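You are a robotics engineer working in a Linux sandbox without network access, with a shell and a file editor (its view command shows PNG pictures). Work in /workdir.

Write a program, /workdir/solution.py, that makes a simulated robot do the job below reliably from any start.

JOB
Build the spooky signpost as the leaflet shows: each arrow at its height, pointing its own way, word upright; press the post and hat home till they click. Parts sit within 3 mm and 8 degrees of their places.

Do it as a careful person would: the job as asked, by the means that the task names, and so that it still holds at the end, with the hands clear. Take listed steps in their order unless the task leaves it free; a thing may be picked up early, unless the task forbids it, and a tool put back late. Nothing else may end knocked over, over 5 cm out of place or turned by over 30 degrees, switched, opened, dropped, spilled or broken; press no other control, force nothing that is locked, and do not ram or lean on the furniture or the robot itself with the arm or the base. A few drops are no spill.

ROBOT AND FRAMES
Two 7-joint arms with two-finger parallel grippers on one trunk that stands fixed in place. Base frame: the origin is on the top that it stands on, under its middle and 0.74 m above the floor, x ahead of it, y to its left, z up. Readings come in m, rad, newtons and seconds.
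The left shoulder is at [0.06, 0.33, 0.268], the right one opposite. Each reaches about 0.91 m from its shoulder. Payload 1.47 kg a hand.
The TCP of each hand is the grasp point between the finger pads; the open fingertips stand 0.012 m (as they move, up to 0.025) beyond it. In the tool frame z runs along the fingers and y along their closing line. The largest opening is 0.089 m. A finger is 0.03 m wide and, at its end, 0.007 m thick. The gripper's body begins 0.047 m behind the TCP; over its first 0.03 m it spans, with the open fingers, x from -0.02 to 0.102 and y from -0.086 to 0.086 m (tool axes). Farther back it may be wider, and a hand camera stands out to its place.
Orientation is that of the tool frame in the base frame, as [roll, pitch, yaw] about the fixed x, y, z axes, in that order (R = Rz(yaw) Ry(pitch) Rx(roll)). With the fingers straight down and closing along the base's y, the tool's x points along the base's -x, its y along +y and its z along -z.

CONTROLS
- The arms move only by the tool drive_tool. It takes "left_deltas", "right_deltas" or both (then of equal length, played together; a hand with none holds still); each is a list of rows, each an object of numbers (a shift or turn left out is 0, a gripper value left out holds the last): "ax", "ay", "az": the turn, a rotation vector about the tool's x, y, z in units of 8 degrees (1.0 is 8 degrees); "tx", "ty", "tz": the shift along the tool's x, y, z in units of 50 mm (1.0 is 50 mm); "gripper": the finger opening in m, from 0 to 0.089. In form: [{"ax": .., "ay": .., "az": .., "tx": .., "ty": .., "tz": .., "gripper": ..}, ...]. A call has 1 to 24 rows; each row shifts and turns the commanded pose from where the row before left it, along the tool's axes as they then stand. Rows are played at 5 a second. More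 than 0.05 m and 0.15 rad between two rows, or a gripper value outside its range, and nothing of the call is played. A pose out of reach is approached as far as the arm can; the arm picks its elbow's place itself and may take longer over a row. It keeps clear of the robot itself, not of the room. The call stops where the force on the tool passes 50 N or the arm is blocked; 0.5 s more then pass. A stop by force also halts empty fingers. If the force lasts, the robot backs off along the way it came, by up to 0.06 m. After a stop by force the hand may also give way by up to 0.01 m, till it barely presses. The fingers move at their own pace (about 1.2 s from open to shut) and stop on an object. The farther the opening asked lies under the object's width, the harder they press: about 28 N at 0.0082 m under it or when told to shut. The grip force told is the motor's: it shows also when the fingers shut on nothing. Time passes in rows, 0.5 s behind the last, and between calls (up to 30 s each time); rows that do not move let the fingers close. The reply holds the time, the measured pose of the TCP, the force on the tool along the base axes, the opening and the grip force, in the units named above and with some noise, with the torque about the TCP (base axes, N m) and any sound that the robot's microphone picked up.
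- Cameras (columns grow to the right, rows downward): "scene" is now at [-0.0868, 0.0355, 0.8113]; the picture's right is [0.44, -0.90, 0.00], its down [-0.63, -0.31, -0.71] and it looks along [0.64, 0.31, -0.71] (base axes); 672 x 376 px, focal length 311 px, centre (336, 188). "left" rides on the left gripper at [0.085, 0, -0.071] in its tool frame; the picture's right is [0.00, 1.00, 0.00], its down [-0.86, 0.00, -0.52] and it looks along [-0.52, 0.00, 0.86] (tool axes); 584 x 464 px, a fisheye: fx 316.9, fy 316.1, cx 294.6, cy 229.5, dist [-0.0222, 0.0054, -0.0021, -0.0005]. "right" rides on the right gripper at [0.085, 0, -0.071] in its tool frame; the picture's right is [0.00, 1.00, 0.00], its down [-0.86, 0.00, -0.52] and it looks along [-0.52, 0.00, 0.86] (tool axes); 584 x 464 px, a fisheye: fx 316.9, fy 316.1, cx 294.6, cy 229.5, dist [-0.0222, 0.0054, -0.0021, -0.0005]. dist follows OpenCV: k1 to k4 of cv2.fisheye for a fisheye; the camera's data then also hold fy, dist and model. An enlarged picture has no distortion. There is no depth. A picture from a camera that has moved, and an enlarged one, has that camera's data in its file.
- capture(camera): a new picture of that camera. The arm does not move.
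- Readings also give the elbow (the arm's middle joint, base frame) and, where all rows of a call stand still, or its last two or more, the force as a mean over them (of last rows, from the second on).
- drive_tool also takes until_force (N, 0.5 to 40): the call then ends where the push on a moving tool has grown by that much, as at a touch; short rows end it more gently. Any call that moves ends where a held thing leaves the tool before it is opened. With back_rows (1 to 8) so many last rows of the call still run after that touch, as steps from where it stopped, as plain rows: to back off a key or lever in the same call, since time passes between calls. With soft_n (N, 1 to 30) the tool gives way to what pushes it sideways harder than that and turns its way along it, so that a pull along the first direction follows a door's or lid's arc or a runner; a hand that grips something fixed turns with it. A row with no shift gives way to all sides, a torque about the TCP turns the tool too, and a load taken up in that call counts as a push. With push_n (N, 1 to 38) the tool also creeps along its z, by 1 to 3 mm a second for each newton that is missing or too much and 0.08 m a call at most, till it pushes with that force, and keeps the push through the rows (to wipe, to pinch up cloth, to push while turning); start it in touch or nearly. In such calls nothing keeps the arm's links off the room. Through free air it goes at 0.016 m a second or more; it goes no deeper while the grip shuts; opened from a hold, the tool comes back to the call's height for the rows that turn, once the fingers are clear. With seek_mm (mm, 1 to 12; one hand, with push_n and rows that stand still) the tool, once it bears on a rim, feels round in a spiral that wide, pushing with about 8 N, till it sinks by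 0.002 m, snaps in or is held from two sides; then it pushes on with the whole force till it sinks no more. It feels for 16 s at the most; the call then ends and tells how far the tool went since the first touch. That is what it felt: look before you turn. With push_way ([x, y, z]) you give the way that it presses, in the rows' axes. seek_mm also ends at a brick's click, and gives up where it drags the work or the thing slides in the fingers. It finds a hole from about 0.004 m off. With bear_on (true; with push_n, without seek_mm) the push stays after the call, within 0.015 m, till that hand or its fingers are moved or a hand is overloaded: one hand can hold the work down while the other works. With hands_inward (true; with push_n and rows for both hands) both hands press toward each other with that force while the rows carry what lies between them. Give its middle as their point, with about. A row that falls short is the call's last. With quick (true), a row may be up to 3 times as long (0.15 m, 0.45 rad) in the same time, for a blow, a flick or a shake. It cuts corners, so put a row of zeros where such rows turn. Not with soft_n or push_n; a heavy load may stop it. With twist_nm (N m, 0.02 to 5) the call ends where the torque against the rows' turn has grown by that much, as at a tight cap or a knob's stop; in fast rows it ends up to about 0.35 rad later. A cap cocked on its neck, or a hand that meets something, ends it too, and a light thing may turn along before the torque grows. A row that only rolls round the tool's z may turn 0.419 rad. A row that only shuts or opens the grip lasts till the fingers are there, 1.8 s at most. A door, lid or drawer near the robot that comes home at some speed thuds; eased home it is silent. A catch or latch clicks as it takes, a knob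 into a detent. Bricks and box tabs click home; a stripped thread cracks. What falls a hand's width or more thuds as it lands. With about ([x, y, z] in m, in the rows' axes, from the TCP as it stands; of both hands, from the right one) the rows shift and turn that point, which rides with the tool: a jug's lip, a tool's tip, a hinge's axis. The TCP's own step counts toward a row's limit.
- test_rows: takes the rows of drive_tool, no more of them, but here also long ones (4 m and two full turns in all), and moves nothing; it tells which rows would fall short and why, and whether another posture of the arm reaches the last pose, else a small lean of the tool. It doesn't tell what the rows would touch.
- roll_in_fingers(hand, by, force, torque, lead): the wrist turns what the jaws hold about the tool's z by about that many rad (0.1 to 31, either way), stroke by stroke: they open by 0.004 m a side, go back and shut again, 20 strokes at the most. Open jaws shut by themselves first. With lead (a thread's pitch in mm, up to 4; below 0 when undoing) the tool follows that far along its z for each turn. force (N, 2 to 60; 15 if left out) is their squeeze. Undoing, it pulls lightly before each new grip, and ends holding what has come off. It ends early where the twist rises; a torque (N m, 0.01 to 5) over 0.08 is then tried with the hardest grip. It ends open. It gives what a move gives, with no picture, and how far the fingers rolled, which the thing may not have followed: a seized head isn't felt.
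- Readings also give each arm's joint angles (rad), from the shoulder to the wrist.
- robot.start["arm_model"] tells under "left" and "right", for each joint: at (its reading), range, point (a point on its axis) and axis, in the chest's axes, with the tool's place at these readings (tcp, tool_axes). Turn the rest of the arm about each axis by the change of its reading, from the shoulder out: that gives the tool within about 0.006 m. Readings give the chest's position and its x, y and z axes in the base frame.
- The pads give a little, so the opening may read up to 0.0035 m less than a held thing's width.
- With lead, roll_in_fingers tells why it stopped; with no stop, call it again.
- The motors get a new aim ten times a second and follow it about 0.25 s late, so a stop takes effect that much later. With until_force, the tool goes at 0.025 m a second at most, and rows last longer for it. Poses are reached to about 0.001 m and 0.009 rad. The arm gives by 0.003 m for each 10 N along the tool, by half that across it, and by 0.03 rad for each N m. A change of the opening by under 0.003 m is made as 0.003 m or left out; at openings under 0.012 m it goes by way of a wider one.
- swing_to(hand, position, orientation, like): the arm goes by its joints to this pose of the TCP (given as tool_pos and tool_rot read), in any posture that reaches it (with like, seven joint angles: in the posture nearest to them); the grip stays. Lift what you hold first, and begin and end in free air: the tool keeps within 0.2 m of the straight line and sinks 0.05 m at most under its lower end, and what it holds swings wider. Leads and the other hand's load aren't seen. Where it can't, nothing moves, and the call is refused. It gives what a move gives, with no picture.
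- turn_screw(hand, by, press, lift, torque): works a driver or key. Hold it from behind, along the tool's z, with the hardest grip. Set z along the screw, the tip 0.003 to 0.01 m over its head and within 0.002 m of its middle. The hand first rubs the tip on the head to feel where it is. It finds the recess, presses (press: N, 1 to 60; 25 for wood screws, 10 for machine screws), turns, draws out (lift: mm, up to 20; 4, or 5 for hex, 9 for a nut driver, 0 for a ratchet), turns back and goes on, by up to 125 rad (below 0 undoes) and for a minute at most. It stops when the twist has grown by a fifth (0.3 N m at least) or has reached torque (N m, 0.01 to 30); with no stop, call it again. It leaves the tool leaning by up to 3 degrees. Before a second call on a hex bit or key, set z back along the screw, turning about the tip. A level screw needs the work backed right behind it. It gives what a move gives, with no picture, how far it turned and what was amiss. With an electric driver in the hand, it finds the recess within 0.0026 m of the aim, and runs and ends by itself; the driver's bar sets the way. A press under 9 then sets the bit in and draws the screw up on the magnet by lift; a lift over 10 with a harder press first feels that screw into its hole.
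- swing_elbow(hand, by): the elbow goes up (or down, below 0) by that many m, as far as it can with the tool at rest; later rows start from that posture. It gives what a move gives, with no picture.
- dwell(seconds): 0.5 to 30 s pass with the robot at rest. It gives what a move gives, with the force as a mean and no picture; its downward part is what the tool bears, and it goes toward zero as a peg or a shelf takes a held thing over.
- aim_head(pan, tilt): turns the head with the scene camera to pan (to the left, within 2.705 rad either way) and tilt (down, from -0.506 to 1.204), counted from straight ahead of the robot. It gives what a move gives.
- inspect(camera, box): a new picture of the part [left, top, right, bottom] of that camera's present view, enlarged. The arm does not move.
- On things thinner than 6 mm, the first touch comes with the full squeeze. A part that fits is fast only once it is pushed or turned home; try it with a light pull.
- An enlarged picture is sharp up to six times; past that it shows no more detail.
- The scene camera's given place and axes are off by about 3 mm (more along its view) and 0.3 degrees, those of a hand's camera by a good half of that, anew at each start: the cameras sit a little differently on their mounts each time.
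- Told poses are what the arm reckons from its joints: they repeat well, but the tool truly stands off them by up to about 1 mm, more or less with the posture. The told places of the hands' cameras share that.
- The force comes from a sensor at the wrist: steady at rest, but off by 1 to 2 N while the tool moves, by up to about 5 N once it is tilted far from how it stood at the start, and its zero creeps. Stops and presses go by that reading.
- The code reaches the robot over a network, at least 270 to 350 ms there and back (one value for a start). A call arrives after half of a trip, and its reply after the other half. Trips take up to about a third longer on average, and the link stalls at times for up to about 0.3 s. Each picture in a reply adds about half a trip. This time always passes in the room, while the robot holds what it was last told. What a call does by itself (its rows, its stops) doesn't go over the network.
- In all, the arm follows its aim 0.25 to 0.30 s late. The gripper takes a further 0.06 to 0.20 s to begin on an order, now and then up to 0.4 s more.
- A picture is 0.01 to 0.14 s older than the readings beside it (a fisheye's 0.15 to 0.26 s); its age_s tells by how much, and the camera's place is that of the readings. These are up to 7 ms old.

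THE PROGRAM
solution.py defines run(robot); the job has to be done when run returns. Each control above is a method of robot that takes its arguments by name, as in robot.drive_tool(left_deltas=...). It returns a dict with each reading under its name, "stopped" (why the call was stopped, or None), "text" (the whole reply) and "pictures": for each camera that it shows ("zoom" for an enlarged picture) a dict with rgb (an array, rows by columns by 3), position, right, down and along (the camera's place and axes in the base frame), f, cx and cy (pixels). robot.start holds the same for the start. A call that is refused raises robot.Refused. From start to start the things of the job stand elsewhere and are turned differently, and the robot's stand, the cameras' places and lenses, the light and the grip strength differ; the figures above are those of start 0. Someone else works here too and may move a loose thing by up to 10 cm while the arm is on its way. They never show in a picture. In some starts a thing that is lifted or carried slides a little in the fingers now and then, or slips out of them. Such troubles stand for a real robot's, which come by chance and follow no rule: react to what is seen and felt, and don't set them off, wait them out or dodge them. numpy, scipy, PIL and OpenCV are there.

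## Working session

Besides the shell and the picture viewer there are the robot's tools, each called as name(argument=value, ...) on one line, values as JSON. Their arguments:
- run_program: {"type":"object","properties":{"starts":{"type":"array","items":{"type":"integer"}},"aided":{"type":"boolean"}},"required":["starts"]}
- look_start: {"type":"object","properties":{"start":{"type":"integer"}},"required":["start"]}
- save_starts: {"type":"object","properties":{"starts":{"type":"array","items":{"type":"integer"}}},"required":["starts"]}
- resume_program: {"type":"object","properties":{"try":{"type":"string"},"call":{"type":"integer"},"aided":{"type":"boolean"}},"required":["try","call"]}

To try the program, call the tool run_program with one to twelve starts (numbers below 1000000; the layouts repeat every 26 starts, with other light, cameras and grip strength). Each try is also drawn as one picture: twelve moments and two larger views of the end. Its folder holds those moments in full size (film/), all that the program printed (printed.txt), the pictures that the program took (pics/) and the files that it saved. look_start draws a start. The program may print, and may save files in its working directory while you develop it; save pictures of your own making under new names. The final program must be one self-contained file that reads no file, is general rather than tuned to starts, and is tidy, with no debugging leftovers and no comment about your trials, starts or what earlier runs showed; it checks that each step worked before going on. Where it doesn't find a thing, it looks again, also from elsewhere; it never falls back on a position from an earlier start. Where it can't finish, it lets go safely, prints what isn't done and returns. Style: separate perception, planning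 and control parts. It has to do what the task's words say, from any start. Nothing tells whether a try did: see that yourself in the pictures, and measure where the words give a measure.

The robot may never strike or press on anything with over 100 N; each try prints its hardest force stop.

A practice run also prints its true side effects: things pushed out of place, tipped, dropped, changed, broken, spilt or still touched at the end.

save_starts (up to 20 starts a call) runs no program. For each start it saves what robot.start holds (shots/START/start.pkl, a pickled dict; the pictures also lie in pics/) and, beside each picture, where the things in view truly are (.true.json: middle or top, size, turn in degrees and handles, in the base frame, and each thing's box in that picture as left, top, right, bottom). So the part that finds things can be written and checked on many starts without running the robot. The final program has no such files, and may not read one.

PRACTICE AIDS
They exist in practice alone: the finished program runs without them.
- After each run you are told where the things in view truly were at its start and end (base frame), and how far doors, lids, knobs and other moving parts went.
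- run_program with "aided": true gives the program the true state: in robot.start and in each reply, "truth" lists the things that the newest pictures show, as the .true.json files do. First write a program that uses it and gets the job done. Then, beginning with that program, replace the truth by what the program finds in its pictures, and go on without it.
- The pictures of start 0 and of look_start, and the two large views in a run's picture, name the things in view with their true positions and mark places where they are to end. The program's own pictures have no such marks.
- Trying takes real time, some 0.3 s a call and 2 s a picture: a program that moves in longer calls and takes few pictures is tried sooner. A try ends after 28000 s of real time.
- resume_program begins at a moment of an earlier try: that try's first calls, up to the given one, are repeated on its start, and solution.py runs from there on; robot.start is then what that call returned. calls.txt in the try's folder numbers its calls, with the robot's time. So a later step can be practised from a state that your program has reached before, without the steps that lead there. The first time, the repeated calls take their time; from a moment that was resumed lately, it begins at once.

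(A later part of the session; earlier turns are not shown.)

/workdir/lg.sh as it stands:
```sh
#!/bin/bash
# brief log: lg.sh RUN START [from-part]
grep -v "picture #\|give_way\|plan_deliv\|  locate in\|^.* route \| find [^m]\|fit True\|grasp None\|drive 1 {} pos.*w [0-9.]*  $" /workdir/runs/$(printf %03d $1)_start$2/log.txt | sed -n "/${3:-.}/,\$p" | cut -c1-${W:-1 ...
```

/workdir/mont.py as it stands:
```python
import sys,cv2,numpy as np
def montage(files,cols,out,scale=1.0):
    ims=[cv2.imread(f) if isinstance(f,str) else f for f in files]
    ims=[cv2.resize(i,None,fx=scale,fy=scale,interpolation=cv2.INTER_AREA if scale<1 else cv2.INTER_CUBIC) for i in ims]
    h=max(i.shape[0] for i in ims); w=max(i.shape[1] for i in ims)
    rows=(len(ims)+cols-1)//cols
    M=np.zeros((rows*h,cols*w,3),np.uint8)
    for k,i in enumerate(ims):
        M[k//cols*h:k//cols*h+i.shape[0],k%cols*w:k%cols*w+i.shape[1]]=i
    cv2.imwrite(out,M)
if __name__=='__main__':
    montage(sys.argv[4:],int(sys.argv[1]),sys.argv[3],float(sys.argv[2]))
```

run_program(starts=[92,93,94,95,96,97], aided=true)

```text
start 92: the program ran to its end; ended at 905 s after 563 calls; force stops 0; side effects: none; picture: runs/025_start92/film.png
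truly, at the start (base frame, m): signpost base middle [0.52, 0.404, 0.021], turned 45.0 degrees; ghost pumpkin middle [0.739, 0.443, 0.019], turned 179.0 degrees; arrow sign middle [0.41, 0.258, 0.016], turned 68.0 degrees; spacer ring middle [0.684, 0.305, 0.011], turned 119.0 degrees; arrow sign middle [0.638, 0.391, 0.016], turned -159.0 degrees; spacer ring middle [0.486, 0.147, 0.011], turned -15.0 degrees; arrow sign middle [0.531, 0.19, 0.016], turned -20.0 degrees; spacer ring middle [0.345, 0.341, 0.011], turned -121.0 degrees; arrow sign middle [0.568, 0.52, 0.016], turned 139.0 degrees; square post middle [0.382, 0.373, 0.095], turned 45.0 degrees; witch hat middle [0.6, 0.302, 0.032], turned 34.0 degrees; spooky signpost leaflet middle [0.365, 0.559, 0.139], turned 45.0 degrees; spooky signpost kit board middle [0.478, 0.447, 0.011], turned 45.0 degrees
truly, at the end (base frame, m): signpost base middle [0.522, 0.404, 0.021], turned 45.0 degrees; ghost pumpkin middle [0.566, 0.414, 0.041], turned 90.0 degrees; arrow sign middle [0.498, 0.381, 0.082], turned -135.0 degrees; spacer ring middle [0.522, 0.405, 0.127], turned -135.0 degrees; arrow sign middle [0.546, 0.381, 0.112], turned -45.0 degrees; spacer ring middle [0.522, 0.404, 0.157], turned 67.0 degrees; arrow sign middle [0.546, 0.428, 0.142], turned 45.0 degrees; spacer ring middle [0.522, 0.404, 0.097], turned -172.0 degrees; arrow sign middle [0.498, 0.428, 0.171], turned 135.0 degrees; square post middle [0.522, 0.404, 0.103], turned 45.0 degrees; witch hat middle [0.522, 0.404, 0.209], turned 170.0 degrees; spooky signpost leaflet middle [0.366, 0.559, 0.139], turned 45.0 degrees; spooky signpost kit board middle [0.478, 0.447, 0.011], turned 45.0 degrees; folded orange t-shirt middle [0.832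, 0.684, 0.031], turned 46.0 degrees; folded orange t-shirt middle [0.822, 0.688, 0.01], turned 44.0 degrees; orange t-shirt middle [0.624, 0.879, 0.028], its own corners (two of the hem, then the upper outer ends) [[0.656, 0.822, 0.002], [0.698, 0.904, 0.002], [0.695, 0.944, 0.001], [0.597, 0.79, 0.001]], the middle of its top edge [0.569, 0.965, 0.002], 20% lying open
The signpost is built.

start 93: the program ran to its end; ended at 1057 s after 636 calls; force stops 0; side effects: none; picture: runs/025_start93/film.png
truly, at the start (base frame, m): signpost base middle [0.542, 0.419, 0.021], turned 48.0 degrees; ghost pumpkin middle [0.566, 0.558, 0.019], turned 48.0 degrees; arrow sign middle [0.445, 0.296, 0.016], turned 48.0 degrees; spacer ring middle [0.621, 0.202, 0.01], turned 74.0 degrees; arrow sign middle [0.703, 0.42, 0.016], turned 38.0 degrees; spacer ring middle [0.751, 0.388, 0.011], turned 147.0 degrees; arrow sign middle [0.474, 0.259, 0.016], turned -119.0 degrees; spacer ring middle [0.629, 0.263, 0.011], turned 2.0 degrees; arrow sign middle [0.655, 0.538, 0.016], turned -172.0 degrees; square post middle [0.406, 0.38, 0.095], turned 48.0 degrees; witch hat middle [0.536, 0.142, 0.032], turned -132.0 degrees; spooky signpost leaflet middle [0.379, 0.565, 0.139], turned 48.0 degrees; spooky signpost kit board middle [0.497, 0.459, 0.011], turned 48.0 degrees
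truly, at the end (base frame, m): signpost base middle [0.543, 0.421, 0.021], turned 48.0 degrees; ghost pumpkin middle [0.587, 0.433, 0.041], turned 3.0 degrees; arrow sign middle [0.52, 0.395, 0.082], turned -132.0 degrees; spacer ring middle [0.544, 0.42, 0.157], turned -5.0 degrees; arrow sign middle [0.569, 0.398, 0.112], turned -42.0 degrees; spacer ring middle [0.544, 0.42, 0.127], turned -6.0 degrees; arrow sign middle [0.566, 0.446, 0.142], turned 48.0 degrees; spacer ring middle [0.544, 0.421, 0.097], turned -141.0 degrees; arrow sign middle [0.518, 0.443, 0.171], turned 138.0 degrees; square post middle [0.543, 0.421, 0.103], turned 48.0 degrees; witch hat middle [0.543, 0.421, 0.209], turned 82.0 degrees; spooky signpost kit board middle [0.498, 0.459, 0.011], turned 48.0 degrees; spooky signpost leaflet middle [0.38, 0.566, 0.139], turned 48.0 degrees
The green arrow: it is no longer where it was.
The signpost is built.

start 94: the program ran to its end; ended at 1066 s after 622 calls; force stops 0; side effects: none; picture: runs/025_start94/film.png
truly, at the start (base frame, m): signpost base middle [0.569, 0.405, 0.021], turned 45.0 degrees; ghost pumpkin middle [0.701, 0.393, 0.019], turned 128.0 degrees; arrow sign middle [0.431, 0.256, 0.016], turned -30.0 degrees; spacer ring middle [0.633, 0.34, 0.011], turned -37.0 degrees; arrow sign middle [0.743, 0.463, 0.016], turned -49.0 degrees; spacer ring middle [0.506, 0.131, 0.008], turned -121.0 degrees; arrow sign middle [0.516, 0.238, 0.016], turned 45.0 degrees; spacer ring middle [0.839, 0.409, 0.011], turned 109.0 degrees; arrow sign middle [0.65, 0.542, 0.016], turned 10.0 degrees; square post middle [0.431, 0.373, 0.095], turned 45.0 degrees; witch hat middle [0.669, 0.21, 0.03], turned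 -133.0 degrees; spooky signpost leaflet middle [0.414, 0.559, 0.139], turned 45.0 degrees; spooky signpost kit board middle [0.527, 0.447, 0.011], turned 45.0 degrees
truly, at the end (base frame, m): signpost base middle [0.568, 0.404, 0.021], turned 45.0 degrees; ghost pumpkin middle [0.612, 0.414, 0.041], turned 90.0 degrees; arrow sign middle [0.544, 0.38, 0.082], turned -135.0 degrees; spacer ring middle [0.568, 0.405, 0.097], turned 158.0 degrees; arrow sign middle [0.592, 0.38, 0.112], turned -45.0 degrees; spacer ring middle [0.568, 0.404, 0.157], turned 16.0 degrees; arrow sign middle [0.592, 0.428, 0.142], turned 45.0 degrees; spacer ring middle [0.568, 0.404, 0.127], turned 53.0 degrees; arrow sign middle [0.544, 0.428, 0.171], turned 135.0 degrees; square post middle [0.568, 0.404, 0.103], turned 45.0 degrees; witch hat middle [0.568, 0.404, 0.209], turned 121.0 degrees; spooky signpost kit board middle [0.527, 0.447, 0.011], turned 45.0 degrees; spooky signpost leaflet middle [0.414, 0.559, 0.139], turned 45.0 degrees
The third ring: it slipped out of the fingers.
The signpost is built.

start 95: the program ran to its end; ended at 996 s after 599 calls; force stops 0; side effects: none; picture: runs/025_start95/film.png
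truly, at the start (base frame, m): signpost base middle [0.565, 0.414, 0.021], turned 44.0 degrees; ghost pumpkin middle [0.619, 0.328, 0.019], turned 130.0 degrees; arrow sign middle [0.412, 0.296, 0.016], turned -59.0 degrees; spacer ring middle [0.542, 0.265, 0.011], turned 180.0 degrees; arrow sign middle [0.811, 0.414, 0.016], turned 125.0 degrees; spacer ring middle [0.631, 0.279, 0.011], turned 56.0 degrees; arrow sign middle [0.498, 0.164, 0.016], turned -59.0 degrees; spacer ring middle [0.64, 0.213, 0.011], turned 18.0 degrees; arrow sign middle [0.697, 0.527, 0.016], turned 157.0 degrees; square post middle [0.427, 0.384, 0.095], turned 44.0 degrees; witch hat middle [0.699, 0.251, 0.03], turned -99.0 degrees; spooky signpost leaflet middle [0.412, 0.571, 0.139], turned 44.0 degrees; spooky signpost kit board middle [0.523, 0.457, 0.011], turned 44.0 degrees
truly, at the end (base frame, m): signpost base middle [0.565, 0.416, 0.021], turned 44.0 degrees; ghost pumpkin middle [0.609, 0.426, 0.041], turned 135.0 degrees; arrow sign middle [0.541, 0.393, 0.082], turned -136.0 degrees; spacer ring middle [0.565, 0.416, 0.127], turned -108.0 degrees; arrow sign middle [0.589, 0.392, 0.112], turned -46.0 degrees; spacer ring middle [0.565, 0.417, 0.097], turned 93.0 degrees; arrow sign middle [0.59, 0.44, 0.142], turned 44.0 degrees; spacer ring middle [0.565, 0.416, 0.157], turned 12.0 degrees; arrow sign middle [0.542, 0.44, 0.171], turned 134.0 degrees; square post middle [0.565, 0.416, 0.103], turned 44.0 degrees; witch hat middle [0.565, 0.416, 0.209], turned -128.0 degrees; spooky signpost kit board middle [0.523, 0.458, 0.011], turned 44.0 degrees; spooky signpost leaflet middle [0.413, 0.571, 0.139], turned 44.0 degrees
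The signpost is built.

start 96: the program ran to its end; ended at 1114 s after 647 calls; force stops 0; side effects: none; picture: runs/025_start96/film.png
truly, at the start (base frame, m): signpost base middle [0.582, 0.405, 0.021], turned 43.0 degrees; ghost pumpkin middle [0.672, 0.462, 0.019], turned -13.0 degrees; arrow sign middle [0.41, 0.293, 0.016], turned -168.0 degrees; spacer ring middle [0.568, 0.149, 0.011], turned 115.0 degrees; arrow sign middle [0.737, 0.389, 0.016], turned -23.0 degrees; spacer ring middle [0.721, 0.31, 0.011], turned -144.0 degrees; arrow sign middle [0.478, 0.204, 0.016], turned -38.0 degrees; spacer ring middle [0.802, 0.409, 0.011], turned 161.0 degrees; arrow sign middle [0.716, 0.544, 0.016], turned 159.0 degrees; square post middle [0.443, 0.378, 0.095], turned 43.0 degrees; witch hat middle [0.636, 0.305, 0.032], turned 70.0 degrees; spooky signpost leaflet middle [0.432, 0.565, 0.139], turned 43.0 degrees; spooky signpost kit board middle [0.541, 0.449, 0.011], turned 43.0 degrees
truly, at the end (base frame, m): signpost base middle [0.583, 0.408, 0.021], turned 43.0 degrees; ghost pumpkin middle [0.627, 0.417, 0.041], turned -46.0 degrees; arrow sign middle [0.558, 0.386, 0.082], turned -139.0 degrees; spacer ring middle [0.583, 0.409, 0.157], turned 128.0 degrees; arrow sign middle [0.606, 0.383, 0.112], turned -47.0 degrees; spacer ring middle [0.583, 0.408, 0.097], turned 83.0 degrees; arrow sign middle [0.608, 0.431, 0.142], turned 43.0 degrees; spacer ring middle [0.583, 0.408, 0.127], turned 111.0 degrees; arrow sign middle [0.56, 0.433, 0.171], turned 133.0 degrees; square post middle [0.583, 0.408, 0.103], turned 133.0 degrees; witch hat middle [0.583, 0.408, 0.209], turned -98.0 degrees; spooky signpost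 kit board middle [0.541, 0.45, 0.011], turned 43.0 degrees; spooky signpost leaflet middle [0.433, 0.566, 0.139], turned 43.0 degrees
The signpost is built.

start 97: the program ran to its end; ended at 1044 s after 605 calls; force stops 0; side effects: none; picture: runs/025_start97/film.png
truly, at the start (base frame, m): signpost base middle [0.524, 0.402, 0.021], turned 45.0 degrees; ghost pumpkin middle [0.415, 0.407, 0.019], turned -167.0 degrees; arrow sign middle [0.421, 0.284, 0.016], turned 45.0 degrees; arrow sign middle [0.694, 0.462, 0.016], turned 48.0 degrees; spacer ring middle [0.34, 0.246, 0.008], turned -174.0 degrees; arrow sign middle [0.485, 0.256, 0.016], turned 78.0 degrees; spacer ring middle [0.401, 0.325, 0.011], turned 54.0 degrees; arrow sign middle [0.653, 0.522, 0.016], turned -170.0 degrees; square post middle [0.386, 0.37, 0.095], turned 45.0 degrees; witch hat middle [0.66, 0.36, 0.032], turned -54.0 degrees; spooky signpost leaflet middle [0.369, 0.556, 0.139], turned 45.0 degrees; spooky signpost kit board middle [0.481, 0.444, 0.011], turned 45.0 degrees
truly, at the end (base frame, m): signpost base middle [0.525, 0.402, 0.021], turned 45.0 degrees; ghost pumpkin middle [0.569, 0.413, 0.041], turned -90.0 degrees; arrow sign middle [0.502, 0.378, 0.082], turned -135.0 degrees; spacer ring middle [0.525, 0.402, 0.127], turned -157.0 degrees; arrow sign middle [0.55, 0.379, 0.112], turned -44.0 degrees; spacer ring middle [0.525, 0.402, 0.157], turned -68.0 degrees; arrow sign middle [0.549, 0.426, 0.142], turned 45.0 degrees; spacer ring middle [0.526, 0.402, 0.097], turned -131.0 degrees; arrow sign middle [0.501, 0.426, 0.171], turned 135.0 degrees; square post middle [0.525, 0.402, 0.103], turned 45.0 degrees; witch hat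 middle [0.525, 0.402, 0.209], turned -84.0 degrees; spooky signpost kit board middle [0.482, 0.444, 0.011], turned 45.0 degrees; spooky signpost leaflet middle [0.369, 0.556, 0.139], turned 45.0 degrees
The signpost is built.
```

View /workdir/runs/025_start96/film.png

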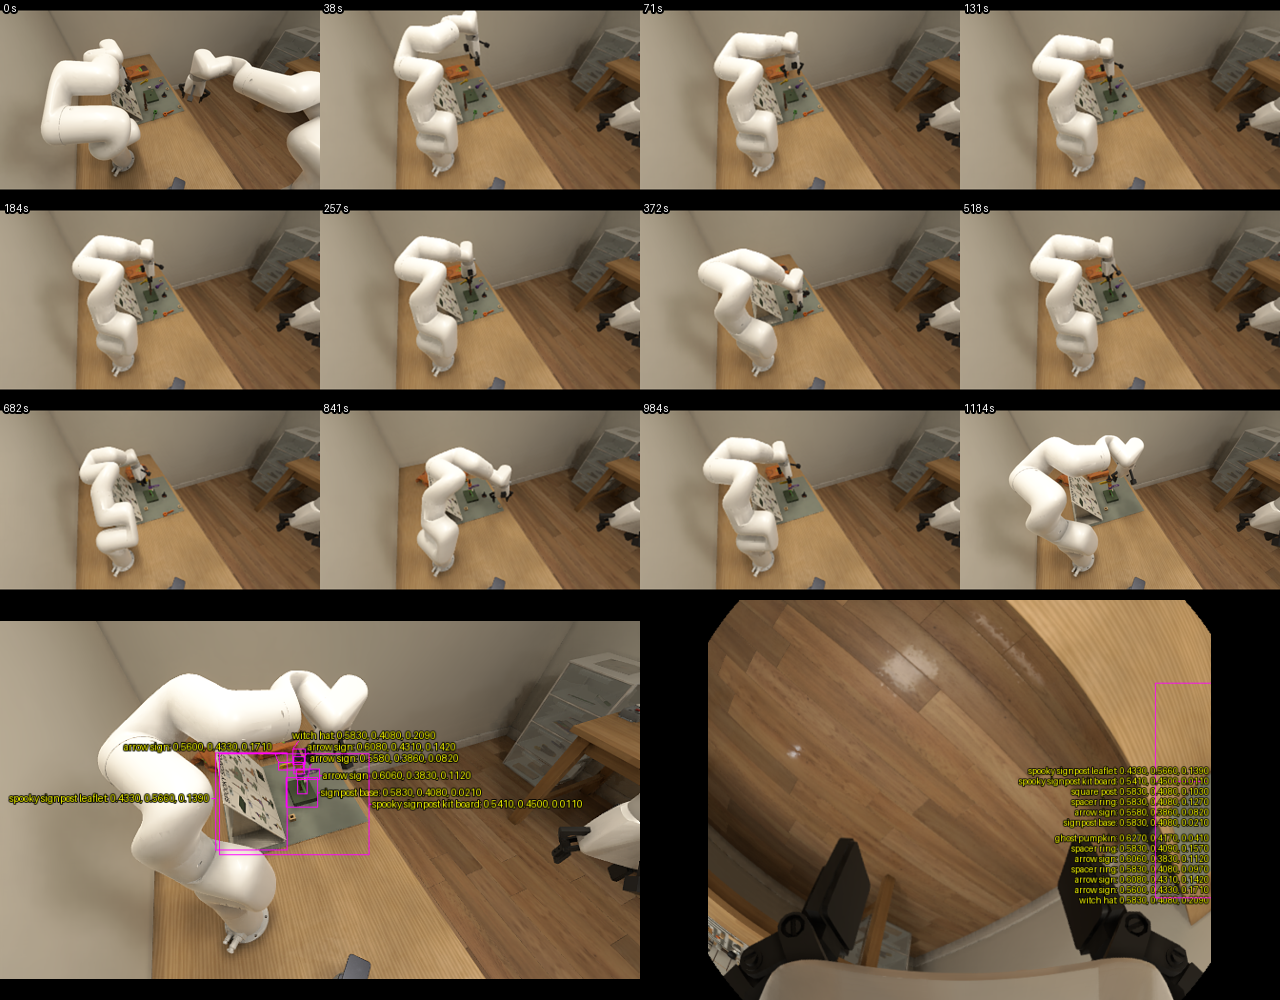

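run_program(starts=[98,99,100,101,102,103], aided=true)

```text
start 98: the program ran to its end; ended at 1029 s after 613 calls; force stops 0; side effects: none; picture: runs/026_start98/film.png
truly, at the start (base frame, m): signpost base middle [0.564, 0.409, 0.021], turned 45.0 degrees; ghost pumpkin middle [0.812, 0.386, 0.019], turned 72.0 degrees; arrow sign middle [0.387, 0.304, 0.016], turned 75.0 degrees; spacer ring middle [0.756, 0.326, 0.011], turned 27.0 degrees; arrow sign middle [0.723, 0.461, 0.016], turned 45.0 degrees; spacer ring middle [0.583, 0.149, 0.011], turned 143.0 degrees; arrow sign middle [0.491, 0.119, 0.013], turned -87.0 degrees; spacer ring middle [0.441, 0.204, 0.01], turned 83.0 degrees; arrow sign middle [0.656, 0.509, 0.016], turned -78.0 degrees; square post middle [0.426, 0.377, 0.095], turned 45.0 degrees; witch hat middle [0.53, 0.271, 0.032], turned -129.0 degrees; spooky signpost leaflet middle [0.41, 0.563, 0.139], turned 45.0 degrees; spooky signpost kit board middle [0.522, 0.451, 0.011], turned 45.0 degrees
truly, at the end (base frame, m): signpost base middle [0.566, 0.408, 0.021], turned 45.0 degrees; ghost pumpkin middle [0.61, 0.417, 0.041], turned -136.0 degrees; arrow sign middle [0.542, 0.384, 0.082], turned -135.0 degrees; spacer ring middle [0.565, 0.408, 0.097], turned -91.0 degrees; arrow sign middle [0.59, 0.384, 0.112], turned -45.0 degrees; spacer ring middle [0.566, 0.408, 0.157], turned -111.0 degrees; arrow sign middle [0.59, 0.432, 0.142], turned 45.0 degrees; spacer ring middle [0.567, 0.407, 0.127], turned 129.0 degrees; arrow sign middle [0.542, 0.432, 0.171], turned 135.0 degrees; square post middle [0.566, 0.408, 0.103], turned 45.0 degrees; witch hat middle [0.566, 0.408, 0.209], turned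 48.0 degrees; spooky signpost kit board middle [0.522, 0.451, 0.011], turned 45.0 degrees; spooky signpost leaflet middle [0.41, 0.563, 0.139], turned 45.0 degrees
The signpost is built.

start 99: the program ran to its end; ended at 1044 s after 648 calls; force stops 0; side effects: none; picture: runs/026_start99/film.png
truly, at the start (base frame, m): signpost base middle [0.55, 0.4, 0.021], turned 45.0 degrees; ghost pumpkin middle [0.535, 0.278, 0.019], turned -54.0 degrees; arrow sign middle [0.392, 0.317, 0.016], turned 115.0 degrees; spacer ring middle [0.52, 0.152, 0.011], turned -38.0 degrees; arrow sign middle [0.743, 0.381, 0.016], turned 129.0 degrees; spacer ring middle [0.639, 0.357, 0.011], turned 24.0 degrees; arrow sign middle [0.465, 0.199, 0.016], turned -173.0 degrees; spacer ring middle [0.449, 0.424, 0.011], turned -178.0 degrees; arrow sign middle [0.678, 0.53, 0.016], turned -178.0 degrees; square post middle [0.412, 0.369, 0.095], turned 45.0 degrees; witch hat middle [0.698, 0.307, 0.032], turned 51.0 degrees; spooky signpost leaflet middle [0.397, 0.556, 0.139], turned 45.0 degrees; spooky signpost kit board middle [0.508, 0.443, 0.011], turned 45.0 degrees
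truly, at the end (base frame, m): signpost base middle [0.55, 0.401, 0.021], turned 45.0 degrees; ghost pumpkin middle [0.593, 0.411, 0.041], turned 44.0 degrees; arrow sign middle [0.525, 0.378, 0.082], turned -136.0 degrees; spacer ring middle [0.549, 0.401, 0.157], turned -39.0 degrees; arrow sign middle [0.573, 0.377, 0.112], turned -46.0 degrees; spacer ring middle [0.55, 0.401, 0.097], turned -83.0 degrees; arrow sign middle [0.574, 0.425, 0.142], turned 44.0 degrees; spacer ring middle [0.55, 0.401, 0.127], turned 21.0 degrees; arrow sign middle [0.526, 0.425, 0.171], turned 134.0 degrees; square post middle [0.55, 0.401, 0.103], turned 44.0 degrees; witch hat middle [0.55, 0.401, 0.209], turned -26.0 degrees; spooky signpost kit board middle [0.508, 0.443, 0.011], turned 45.0 degrees; spooky signpost leaflet middle [0.397, 0.556, 0.139], turned 45.0 degrees
The signpost is built.

start 100: the program ran to its end; ended at 34 s after 16 calls; force stops 0; side effects: none; picture: runs/026_start100/film.png
truly, at the start (base frame, m): signpost base middle [0.566, 0.395, 0.021], turned 47.0 degrees; ghost pumpkin middle [0.378, 0.323, 0.019], turned 101.0 degrees; arrow sign middle [0.425, 0.195, 0.016], turned -135.0 degrees; spacer ring middle [0.485, 0.441, 0.011], turned -17.0 degrees; arrow sign middle [0.799, 0.431, 0.016], turned 106.0 degrees; spacer ring middle [0.768, 0.345, 0.011], turned 120.0 degrees; arrow sign middle [0.491, 0.153, 0.017], turned 11.0 degrees; spacer ring middle [0.51, 0.32, 0.011], turned 49.0 degrees; arrow sign middle [0.712, 0.502, 0.016], turned -24.0 degrees; square post middle [0.429, 0.359, 0.095], turned 47.0 degrees; witch hat middle [0.744, 0.283, 0.031], turned -127.0 degrees; spooky signpost leaflet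 middle [0.407, 0.545, 0.139], turned 47.0 degrees; spooky signpost kit board middle [0.522, 0.436, 0.011], turned 47.0 degrees
truly, at the end (base frame, m): signpost base middle [0.566, 0.395, 0.021], turned 47.0 degrees; ghost pumpkin middle [0.378, 0.323, 0.019], turned 101.0 degrees; arrow sign middle [0.425, 0.195, 0.016], turned -135.0 degrees; spacer ring middle [0.485, 0.441, 0.011], turned -17.0 degrees; arrow sign middle [0.799, 0.431, 0.016], turned 106.0 degrees; spacer ring middle [0.768, 0.345, 0.011], turned 120.0 degrees; arrow sign middle [0.491, 0.153, 0.017], turned 11.0 degrees; spacer ring middle [0.51, 0.32, 0.011], turned 49.0 degrees; arrow sign middle [0.712, 0.502, 0.016], turned -24.0 degrees; square post middle [0.429, 0.359, 0.095], turned 47.0 degrees; witch hat middle [0.744, 0.283, 0.031], turned -127.0 degrees; spooky signpost leaflet middle [0.407, 0.545, 0.139], turned 47.0 degrees; spooky signpost kit board middle [0.522, 0.436, 0.011], turned 47.0 degrees
Giving up on the kit: the kit is not to be seen.
Not done: post, pumpkin, green arrow, first ring, purple arrow, second ring, orange arrow, third ring, yellow arrow, hat.

start 101: the program ran to its end; ended at 1045 s after 611 calls; force stops 0; side effects: none; picture: runs/026_start101/film.png
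truly, at the start (base frame, m): signpost base middle [0.552, 0.427, 0.021], turned 49.0 degrees; ghost pumpkin middle [0.659, 0.398, 0.019], turned -15.0 degrees; arrow sign middle [0.457, 0.303, 0.016], turned 49.0 degrees; spacer ring middle [0.576, 0.139, 0.008], turned -154.0 degrees; arrow sign middle [0.706, 0.49, 0.016], turned 49.0 degrees; spacer ring middle [0.633, 0.215, 0.01], turned -152.0 degrees; arrow sign middle [0.484, 0.204, 0.016], turned 65.0 degrees; spacer ring middle [0.519, 0.148, 0.01], turned 4.0 degrees; arrow sign middle [0.669, 0.58, 0.016], turned 53.0 degrees; square post middle [0.416, 0.386, 0.095], turned 49.0 degrees; witch hat middle [0.813, 0.414, 0.031], turned 61.0 degrees; spooky signpost leaflet middle [0.387, 0.571, 0.139], turned 49.0 degrees; spooky signpost kit board middle [0.507, 0.467, 0.011], turned 49.0 degrees
truly, at the end (base frame, m): signpost base middle [0.552, 0.425, 0.021], turned 49.0 degrees; ghost pumpkin middle [0.595, 0.438, 0.041], turned -42.0 degrees; arrow sign middle [0.53, 0.399, 0.082], turned -130.0 degrees; spacer ring middle [0.552, 0.425, 0.157], turned 130.0 degrees; arrow sign middle [0.577, 0.403, 0.112], turned -42.0 degrees; spacer ring middle [0.552, 0.426, 0.097], turned 174.0 degrees; arrow sign middle [0.575, 0.451, 0.142], turned 48.0 degrees; spacer ring middle [0.552, 0.426, 0.127], turned -96.0 degrees; arrow sign middle [0.527, 0.448, 0.171], turned 139.0 degrees; square post middle [0.552, 0.425, 0.103], turned 139.0 degrees; witch hat middle [0.552, 0.425, 0.209], turned 169.0 degrees; spooky signpost leaflet middle [0.387, 0.571, 0.139], turned 49.0 degrees; spooky signpost kit board middle [0.507, 0.467, 0.011], turned 49.0 degrees; folded orange t-shirt middle [0.832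, 0.684, 0.031], turned 46.0 degrees; folded orange t-shirt middle [0.823, 0.688, 0.01], turned 44.0 degrees; orange t-shirt middle [0.625, 0.879, 0.028], its own corners (two of the hem, then the upper outer ends) [[0.656, 0.822, 0.002], [0.698, 0.904, 0.002], [0.696, 0.944, 0.001], [0.598, 0.79, 0.001]], the middle of its top edge [0.569, 0.965, 0.002], 20% lying open
The first ring: it slipped out of the fingers.
The signpost is built.

start 102: the program ran to its end; ended at 932 s after 575 calls; force stops 0; side effects: none; picture: runs/026_start102/film.png
truly, at the start (base frame, m): signpost base middle [0.527, 0.399, 0.021], turned 55.0 degrees; ghost pumpkin middle [0.367, 0.276, 0.019], turned 176.0 degrees; arrow sign middle [0.445, 0.266, 0.016], turned 55.0 degrees; spacer ring middle [0.59, 0.321, 0.011], turned -137.0 degrees; arrow sign middle [0.744, 0.452, 0.016], turned 85.0 degrees; spacer ring middle [0.586, 0.254, 0.011], turned -12.0 degrees; arrow sign middle [0.502, 0.225, 0.016], turned 55.0 degrees; spacer ring middle [0.648, 0.462, 0.011], turned 101.0 degrees; arrow sign middle [0.585, 0.52, 0.016], turned -172.0 degrees; square post middle [0.396, 0.345, 0.095], turned 55.0 degrees; witch hat middle [0.693, 0.327, 0.032], turned 79.0 degrees; spooky signpost leaflet middle [0.349, 0.526, 0.139], turned 55.0 degrees; spooky signpost kit board middle [0.478, 0.434, 0.011], turned 55.0 degrees
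truly, at the end (base frame, m): signpost base middle [0.528, 0.398, 0.021], turned 54.0 degrees; ghost pumpkin middle [0.57, 0.414, 0.041], turned -126.0 degrees; arrow sign middle [0.508, 0.37, 0.082], turned -125.0 degrees; spacer ring middle [0.527, 0.397, 0.097], turned -170.0 degrees; arrow sign middle [0.555, 0.378, 0.112], turned -36.0 degrees; spacer ring middle [0.527, 0.398, 0.157], turned -40.0 degrees; arrow sign middle [0.548, 0.425, 0.142], turned 54.0 degrees; spacer ring middle [0.529, 0.397, 0.127], turned 92.0 degrees; arrow sign middle [0.5, 0.417, 0.171], turned 144.0 degrees; square post middle [0.528, 0.398, 0.103], turned 54.0 degrees; witch hat middle [0.528, 0.398, 0.209], turned 12.0 degrees; spooky signpost kit board middle [0.478, 0.433, 0.011], turned 55.0 degrees; spooky signpost leaflet middle [0.349, 0.526, 0.139], turned 55.0 degrees
The signpost is built.

start 103: the program ran to its end; ended at 1297 s after 724 calls; force stops 0; side effects: none; picture: runs/026_start103/film.png
truly, at the start (base frame, m): signpost base middle [0.564, 0.418, 0.021], turned 46.0 degrees; ghost pumpkin middle [0.616, 0.598, 0.019], turned 165.0 degrees; arrow sign middle [0.358, 0.291, 0.015], turned 121.0 degrees; spacer ring middle [0.46, 0.169, 0.005], turned 5.0 degrees; arrow sign middle [0.721, 0.472, 0.016], turned 46.0 degrees; spacer ring middle [0.63, 0.287, 0.011], turned -40.0 degrees; arrow sign middle [0.536, 0.225, 0.016], turned 125.0 degrees; spacer ring middle [0.665, 0.356, 0.011], turned 113.0 degrees; arrow sign middle [0.671, 0.521, 0.016], turned 46.0 degrees; square post middle [0.426, 0.384, 0.095], turned 46.0 degrees; witch hat middle [0.762, 0.413, 0.032], turned 115.0 degrees; spooky signpost leaflet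 middle [0.407, 0.57, 0.139], turned 46.0 degrees; spooky signpost kit board middle [0.521, 0.459, 0.011], turned 46.0 degrees
truly, at the end (base frame, m): signpost base middle [0.565, 0.416, 0.021], turned 46.0 degrees; ghost pumpkin middle [0.608, 0.426, 0.041], turned -179.0 degrees; arrow sign middle [0.541, 0.391, 0.082], turned -133.0 degrees; spacer ring middle [0.565, 0.415, 0.157], turned -7.0 degrees; arrow sign middle [0.589, 0.392, 0.112], turned -45.0 degrees; spacer ring middle [0.565, 0.415, 0.127], turned -5.0 degrees; arrow sign middle [0.588, 0.44, 0.142], turned 46.0 degrees; spacer ring middle [0.564, 0.416, 0.097], turned -43.0 degrees; arrow sign middle [0.54, 0.439, 0.171], turned 136.0 degrees; square post middle [0.565, 0.416, 0.103], turned 46.0 degrees; witch hat middle [0.565, 0.416, 0.209], turned -5.0 degrees; spooky signpost kit board middle [0.521, 0.459, 0.011], turned 46.0 degrees; spooky signpost leaflet middle [0.407, 0.57, 0.139], turned 46.0 degrees
The green arrow: the fingers did not get hold of it.
The green arrow: it is not seen well enough.
The green arrow: it is not seen well enough.
The green arrow: it is not seen well enough.
The green arrow: it is not seen well enough.
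The green arrow: it is not seen well enough.
The green arrow: it is not seen well enough.
The green arrow: it is not seen well enough.
The green arrow: it is not seen well enough.
The green arrow: it is not seen well enough.
The signpost is built.
```

```bash
cd /workdir && cat runs/026_start100/log.txt | cut -c1-200; ls runs/026_start100/pics; W=170 ./lg.sh 26 103 "===== green" | sed -n 1,90p; cat off.py
```

```text
   6.6 c2 route n 1 load 0 top 330 rises at -1 from end (0.0s)
   9.5 c4 route n 11 load 0 top 369 rises at -1 from end (0.0s)
  15.4 c8 picture #1 (0.0s)
  15.4 c8 find_board 0.50 [564.4 395.7  -0. ] ypr[46.6  0.   0. ]  (3.2s)
  15.4 c8 route n 1 load 0 top 370 rises at -1 from end (0.0s)
  20.3 c9 route n 7 load 0 top 369 rises at -1 from end (0.0s)
  22.8 c11 picture #2 (0.0s)
  22.8 c11 find_board 0.26 [526.2 443.6  -0. ] ypr[24.3  0.   0. ]  (3.3s)
  22.8 c11 route n 1 load 0 top 370 rises at -1 from end (0.0s)
  30.1 c14 route n 12 load 0 top 369 rises at -1 from end (0.0s)
  33.6 c16 picture #3 (0.0s)
  33.6 c16 find_board 0.35 [157.3 694.   -0. ] ypr[110.4   0.    0. ]  (3.4s)
  33.6 c16 end; cpu 11, wall gap 0.137, swings 4
000_left.json
000_left.png
000_right.json
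000_right.png
000_scene.json
000_scene.png
010_left.json
010_left.png
014_left.json
014_left.png
021_left.json
021_left.png
 260.3 c163 ===== green arrow
 267.4 c167 locate_loose 0.91 [376.8 262.5   3.5] ypr[121.4  -4.  -12.4] ERR[-0.3 -1.3  0.6] tilt 13.0/14.0 (3.1s)
 267.4 c167 word_lead 0.22 (0.0s)
 267.4 c167 choose_pick w24 open 40 tilt 19 cost 1.1 inpart [-3.7  0.  30.9] ypr[180.  10. 180.] (12.8s)
 289.8 c170 look_again [376.8 262.    3. ] ypr[121.9  -3.2 -12.7] ERR[-0.7 -1.8 -0.4] tilt 13.1/14.0 (0.3s)
 289.8 c170 choose_pick w24 open 40 tilt 18 cost 1.1 inpart [-3.7  0.  30.9] ypr[180.  10. 180.] (0.1s)
 305.6 c179 grasp raised Trouble('the fingers did not get hold of it')
 310.2 c182 locate_loose 0.60 [347.9 315.1  27.9] ypr[-50.4  21.7  74.2] ERR[99.2 -0.1  7.9] tilt 75.3/0.0 (3.2s)
 310.2 c182 word_lead 0.00 (0.0s)
 316.9 c184 locate_loose 0.60 [355.6 316.8  27.2] ypr[-58.7  23.1  56.4] ERR[103.8  -0.    9. ] tilt 59.4/0.0 (3.4s)
 316.9 c184 word_lead 0.00 (0.0s)
 323.8 c186 locate_loose 0.60 [368.3 332.6  44.6] ypr[-53.9  29.3  70.8] ERR[117.1  17.8  20.9] tilt 73.3/0.0 (3.2s)
 323.8 c186 word_lead 0.00 (0.0s)
 336.7 c191 locate_loose 0.53 [359.7 308.9  48.5] ypr[-37.7  27.8 102.6] ERR[114.6  -0.5  20.8] tilt 101.2/0.0 (3.4s)
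 336.7 c191 word_lead 0.00 (0.0s)
 336.7 c191 grasp raised Trouble('it is not seen well enough')
 343.3 c194 locate_loose 0.52 [360.9 304.2  48.7] ypr[-36.1  26.7 106.4] ERR[116.7  -4.7  20.9] tilt 104.6/0.0 (3.6s)
 343.3 c194 word_lead 0.00 (0.0s)
 351.5 c197 locate_loose 0.61 [360.2 307.8  37.6] ypr[-50.7  21.6  72.7] ERR[111.5  -7.5  17.9] tilt 74.0/0.0 (3.7s)
 351.5 c197 word_lead 0.00 (0.0s)
 358.7 c199 locate_loose 0.61 [370.5 313.2  41.1] ypr[-63.6  30.2  54.9] ERR[115.4  -3.3  19. ] tilt 60.2/0.0 (3.7s)
 358.7 c199 word_lead 0.00 (0.0s)
 367.1 c202 locate_loose 0.62 [372.2 331.4  48.1] ypr[-56.2  33.7  68.9] ERR[119.2  17.1  22.2] tilt 72.6/0.0 (3.7s)
 367.1 c202 word_lead 0.00 (0.0s)
 367.1 c202 grasp raised Trouble('it is not seen well enough')
 373.8 c205 locate_loose 0.67 [344.8 347.   18.7] ypr[-46.9   6.7  68. ] ERR[99.4 31.8  8.4] tilt 68.2/0.0 (3.5s)
 373.8 c205 word_lead 0.00 (0.0s)
 381.8 c208 locate_loose 0.57 [350.1 350.6  17.5] ypr[-49.    6.9  54.1] ERR[104.5  35.3   9.2] tilt 54.4/0.0 (3.6s)
 381.8 c208 word_lead 0.00 (0.0s)
 389.9 c211 locate_loose 0.59 [355.6 337.6  19.5] ypr[-47.4   8.2  67.3] ERR[109.9  22.3   8.4] tilt 67.6/0.0 (3.4s)
 389.9 c211 word_lead 0.00 (0.0s)
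 398.0 c214 locate_loose 0.58 [385.7 291.2  24.8] ypr[-176.9  -71.1 -138.8] ERR[106.   -0.4  44.5] tilt 104.1/0.0 (3.6s)
 398.0 c214 word_lead 0.00 (0.0s)
 398.0 c214 grasp raised Trouble('it is not seen well enough')
 404.7 c217 locate_loose 0.51 [391.1 284.3  25.1] ypr[-174.6  -70.5 -141.3] ERR[111.1  -7.6  44.5] tilt 105.1/0.0 (3.8s)
 404.7 c217 word_lead 0.00 (0.0s)
 413.1 c220 locate_loose 0.63 [359.6 299.5  17.8] ypr[-46.    7.2  75.8] ERR[114.3 -15.6   5.9] tilt 75.9/0.0 (3.7s)
 413.1 c220 word_lead 0.00 (0.0s)
 420.3 c222 locate_loose 0.60 [366.3 298.   17.1] ypr[-48.9   8.   59. ] ERR[120.4 -17.5   7.5] tilt 59.4/0.0 (3.6s)
 420.3 c222 word_lead 0.00 (0.0s)
 427.4 c224 locate_loose 0.68 [380.4 278.5  13.5] ypr[ 12.5 -70.   31.7] ERR[123.1  -9.9  38.3] tilt 73.1/0.0 (3.6s)
 427.4 c224 word_lead 0.00 (0.0s)
 427.4 c224 grasp raised Trouble('it is not seen well enough')
 434.0 c227 locate_loose 0.59 [370.4 288.3  14.4] ypr[-15.5 -59.5  57.6] ERR[118.3  -7.2  36.3] tilt 74.2/0.0 (3.6s)
 434.0 c227 word_lead 0.00 (0.0s)
 442.2 c230 locate_loose 0.57 [351.8 312.   17.3] ypr[-48.3   7.6  60.1] ERR[106.1  -3.4   7.8] tilt 60.4/0.0 (3.6s)
 442.2 c230 word_lead 0.00 (0.0s)
 450.4 c233 locate_loose 0.64 [373.4 315.7  18.5] ypr[-46.4   8.2  74.8] ERR[127.8   0.4   6.3] tilt 74.9/0.0 (3.5s)
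 450.4 c233 word_lead 0.00 (0.0s)
 457.5 c235 locate_loose 0.62 [396.4 280.5  25.1] ypr[-173.8  -70.6 -141.9] ERR[116.5 -11.7  44.4] tilt 105.2/0.0 (3.5s)
 457.5 c235 word_lead 0.00 (0.0s)
 457.5 c235 grasp raised Trouble('it is not seen well enough')
 464.2 c238 locate_loose 0.67 [421.2 231.7   6.2] ypr[135.6   0.6 -16.2] ERR[132.9 -30.5   5.5] tilt 16.2/0.0 (3.7s)
 464.2 c238 word_lead 0.00 (0.0s)
 471.4 c240 locate_loose 0.63 [422.5 236.9  14.8] ypr[100.  -64.5 -52.7] ERR[-122.9   19.5   32. ] tilt 74.9/0.0 (3.6s)
 471.4 c240 word_lead 0.00 (0.0s)
 478.5 c242 locate_loose 0.58 [431.1 232.   14.2] ypr[ 97.7 -48.  -43.4] ERR[-114.    23.2   28.3] tilt 61.0/0.0 (3.7s)
 478.5 c242 word_lead 0.00 (0.0s)
 489.7 c245 locate_loose 0.54 [441.6 206.5  17.2] ypr[131.9   7.6  61.9] ERR[-110.7   12.8    1.4] tilt 62.1/0.0 (3.8s)
 489.7 c245 word_lead 0.00 (0.0s)
 489.7 c245 grasp raised Trouble('it is not seen well enough')
 496.5 c248 locate_loose 0.53 [434.  213.   16.7] ypr[131.5   7.4  59. ] ERR[-118.3   19.4    1.4] tilt 59.3/0.0 (3.7s)
 496.5 c248 word_lead 0.00 (0.0s)
 503.7 c250 locate_loose 0.62 [414.1 237.9  17.6] ypr[-125.3  -81.4   -8.9] ERR[-117.9   15.8   36.6] tilt 81.5/0.0 (3.7s)
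 503.7 c250 word_lead 0.00 (0.0s)
 511.0 c252 locate_loose 0.59 [399.4 263.5  17.7] ypr[-48.1   9.9  67.9] ERR[-120.7    7.    -0.4] tilt 68.3/0.0 (3.8s)
 511.0 c252 word_lead 0.00 (0.0s)
 518.4 c254 locate_loose 0.60 [402.  261.3  14.3] ypr[-45.8   3.   59.9] ERR[-116.5    5.8    1.5] tilt 60.0/0.0 (3.5s)
 518.4 c254 word_lead 0.00 (0.0s)
 518.4 c254 grasp raised Trouble('it is not seen well enough')
 524.8 c257 locate_loose 0.59 [401.7 261.1  14. ] ypr[-45.8   2.8  58.8] ERR[-116.7    5.6    1.5] tilt 58.8/0.0 (3.5s)
 524.8 c257 word_lead 0.00 (0.0s)
 531.8 c259 locate_loose 0.59 [397.3 262.5  12.5] ypr[-43.   -2.6  67.7] ERR[-120.4    7.8    1.9] tilt 67.7/0.0 (3.6s)
 531.8 c259 word_lead 0.00 (0.0s)
 539.0 c261 locate_loose 0.68 [440.  239.5  24.3] ypr[-177.1  -72.8 -138.4] ERR[-112.9    7.    38.5] tilt 102.8/0.0 (3.5s)
 539.0 c261 word_lead 0.00 (0.0s)
 546.0 c263 locate_loose 0.64 [435.2 235.2  29.8] ypr[-179.3  -53.3 -141.1] ERR[-127.2    3.6   36.3] tilt 117.7/0.0 (3.7s)
 546.0 c263 word_lead 0.00 (0.0s)
 546.0 c263 grasp raised Trouble('it is not seen well enough')
 552.5 c266 locate_loose 0.57 [438.7 232.3  27.4] ypr[ 176.9  -48.2 -139.4] ERR[-125.9    2.3   31.6] tilt 120.4/0.0 (3.8s)
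 552.5 c266 word_lead 0.00 (0.0s)
 559.9 c268 locate_loose 0.59 [429.9 248.2  24.1] ypr[ 179.6  -72.3 -135.3] ERR[-123.3   16.3   38.3] tilt 102.5/0.0 (3.7s)
 559.9 c268 word_lead 0.00 (0.0s)
 567.1 c270 locate_loose 0.59 [404.5 256.2  14.5] ypr[-46.6   6.7  69.3] ERR[-114.9    0.    -1.9] tilt 69.4/0.0 (3.8s)
 567.1 c270 word_lead 0.00 (0.0s)
 574.4 c272 locate_loose 0.40 [403.3 260.2  14.4] ypr[-45.5   2.4  59.6] ERR[-115.     4.8    2.1] tilt 59.6/0.0 (3.5s)
 574.4 c272 grasp raised Trouble('it is not seen well enough')
 584.5 c282 note_board [-0.1  2.2 -6. ] ypr[-0.  0. -0.] (0.0s)
 595.3 c285 locate_loose 0.93 [287.1 259.8  -0.1] ypr[137.4  -0.3   0. ] ERR[ 0.1 -1.3  0.1] tilt 0.4/0.0 (2.3s)
 595.3 c285 word_lead 0.22 (0.0s)
from sol import *
import sol, json, cam as C
from mont import montage
np.set_printoptions(precision=2,suppress=True,linewidth=160)
def loadpic(png,fix=np.eye(4),hand=None):
    d=C.load(png);cam=frame(d['position'],d['right'],d['along'])
    return Picture(d['rgb'],cam@fix,{k:d[k] for k in('f','fy','cx','cy','dist') if k in d},*(hand or ()))
def draw(pic,things,gamma=0.7,others=()):
    im=(255*(pic.rgb[:,:,::-1]/255.)**gamma).astype(np.uint8).copy()
    for sh,pl in things:
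        _,px,_=outline(pic,sh,pl,others,most=400)
        for p in px: cv2.circle(im,(int(round(p[0]*16)),int(round(p[1]*16))),12,(0,0,255),-1,cv2.LINE_AA,4)
    return im
def show(T,ref=np.eye(4)):
    A=inverse(ref)@T
    return '%s ypr %s'%(A[:3,3]*1000,Rotation.from_matrix(A[:3,:3]).as_euler('ZYX',degrees=True))
import pickle,glob
def data(n):
    d=pickle.load(open(sorted(glob.glob(f'runs/*_start{n}/data.pkl'))[-1],'rb'))
    for k in('first','fingers'): d[k]=Picture(*d[k])
    for k in('tiles','cal'): d[k]=[Picture(*p) for p in d[k]]
    b=[t for t in d['truth'] if t['name']=='signpost base'][0];d['board']=pose((*b['centre'][:2],0),Z*b['yaw']*DEG)
    return d
def bgr(p): return np.ascontiguousarray((p.rgb if hasattr(p,'rgb') else p)[:,:,::-1])
def pk(run,n):
    f=glob.glob((f'runs/{run:03d}_*' if isinstance(run,int) else 'runs/%03d_start%d'%run)+f'/pk/{n:03d}.pkl')[0];d=pickle.load(open(f,'rb'))
    p=Picture(np.ascontiguousarray(cv2.imdecode(d['jpg'],1)[:,:,::-1]),d['camera'],d['lens'],d['tool'],d['opening'])
    sc=Scene();sc.board,sc.base=d['board'],d['base']
    for q,(pose_,done) in zip(sc.parts,d['parts']):q.pose,q.done=pose_,done
    if d.get('held') is not None: sc.held,sc.grip=sc.parts[d['held']],Grip(*d['grip'])
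    p.scene,p.grip,p.truth,p.call=sc,d['grip'],d['truth'],d['call'];return p
def sheet(run,ns,cols=4,scale=.7,gamma=.7,out='v/a.png'):
    ims=[]
    for n in ns:
        im=draw(pk(run,n),[],gamma);im=cv2.resize(im,(600,600));cv2.putText(im,'#%d'%n,(5,25),0,.9,(0,0,255),2);ims.append(im)
    montage(ims,cols,out,scale)
```

```bash
cd /workdir && grep -n "picture #\|grasp raised\|look_again\|drive" runs/026_start103/log.txt | sed -n '/c16[3-9]/,/c186/p' | cut -c1-160; python -c "
from off import *
ims=[cv2.imread('runs/026_start100/pics/%s_left.png'%n) for n in ('010','014','021')]
montage(ims,3,'v/b.png',0.9)
"
```

```text
142: 260.3 c163 picture #36 (0.0s)
148: 267.4 c167 picture #37 (0.0s)
153: 289.8 c170 picture #38 (0.0s)
154: 289.8 c170 look_again [376.8 262.    3. ] ypr[121.9  -3.2 -12.7] ERR[-0.7 -1.8 -0.4] tilt 13.1/14.0 (0.3s)
157: 302.3 c177   drive 1 {} pos [373.2 253.6  33.2] F [-0.1  0.1  0.2] w 14.4  
158: 305.6 c179 grasp raised Trouble('the fingers did not get hold of it')
160: 310.2 c182 picture #39 (0.0s)
164: 316.9 c184 picture #40 (0.0s)
168: 323.8 c186 picture #41 (0.0s)
```

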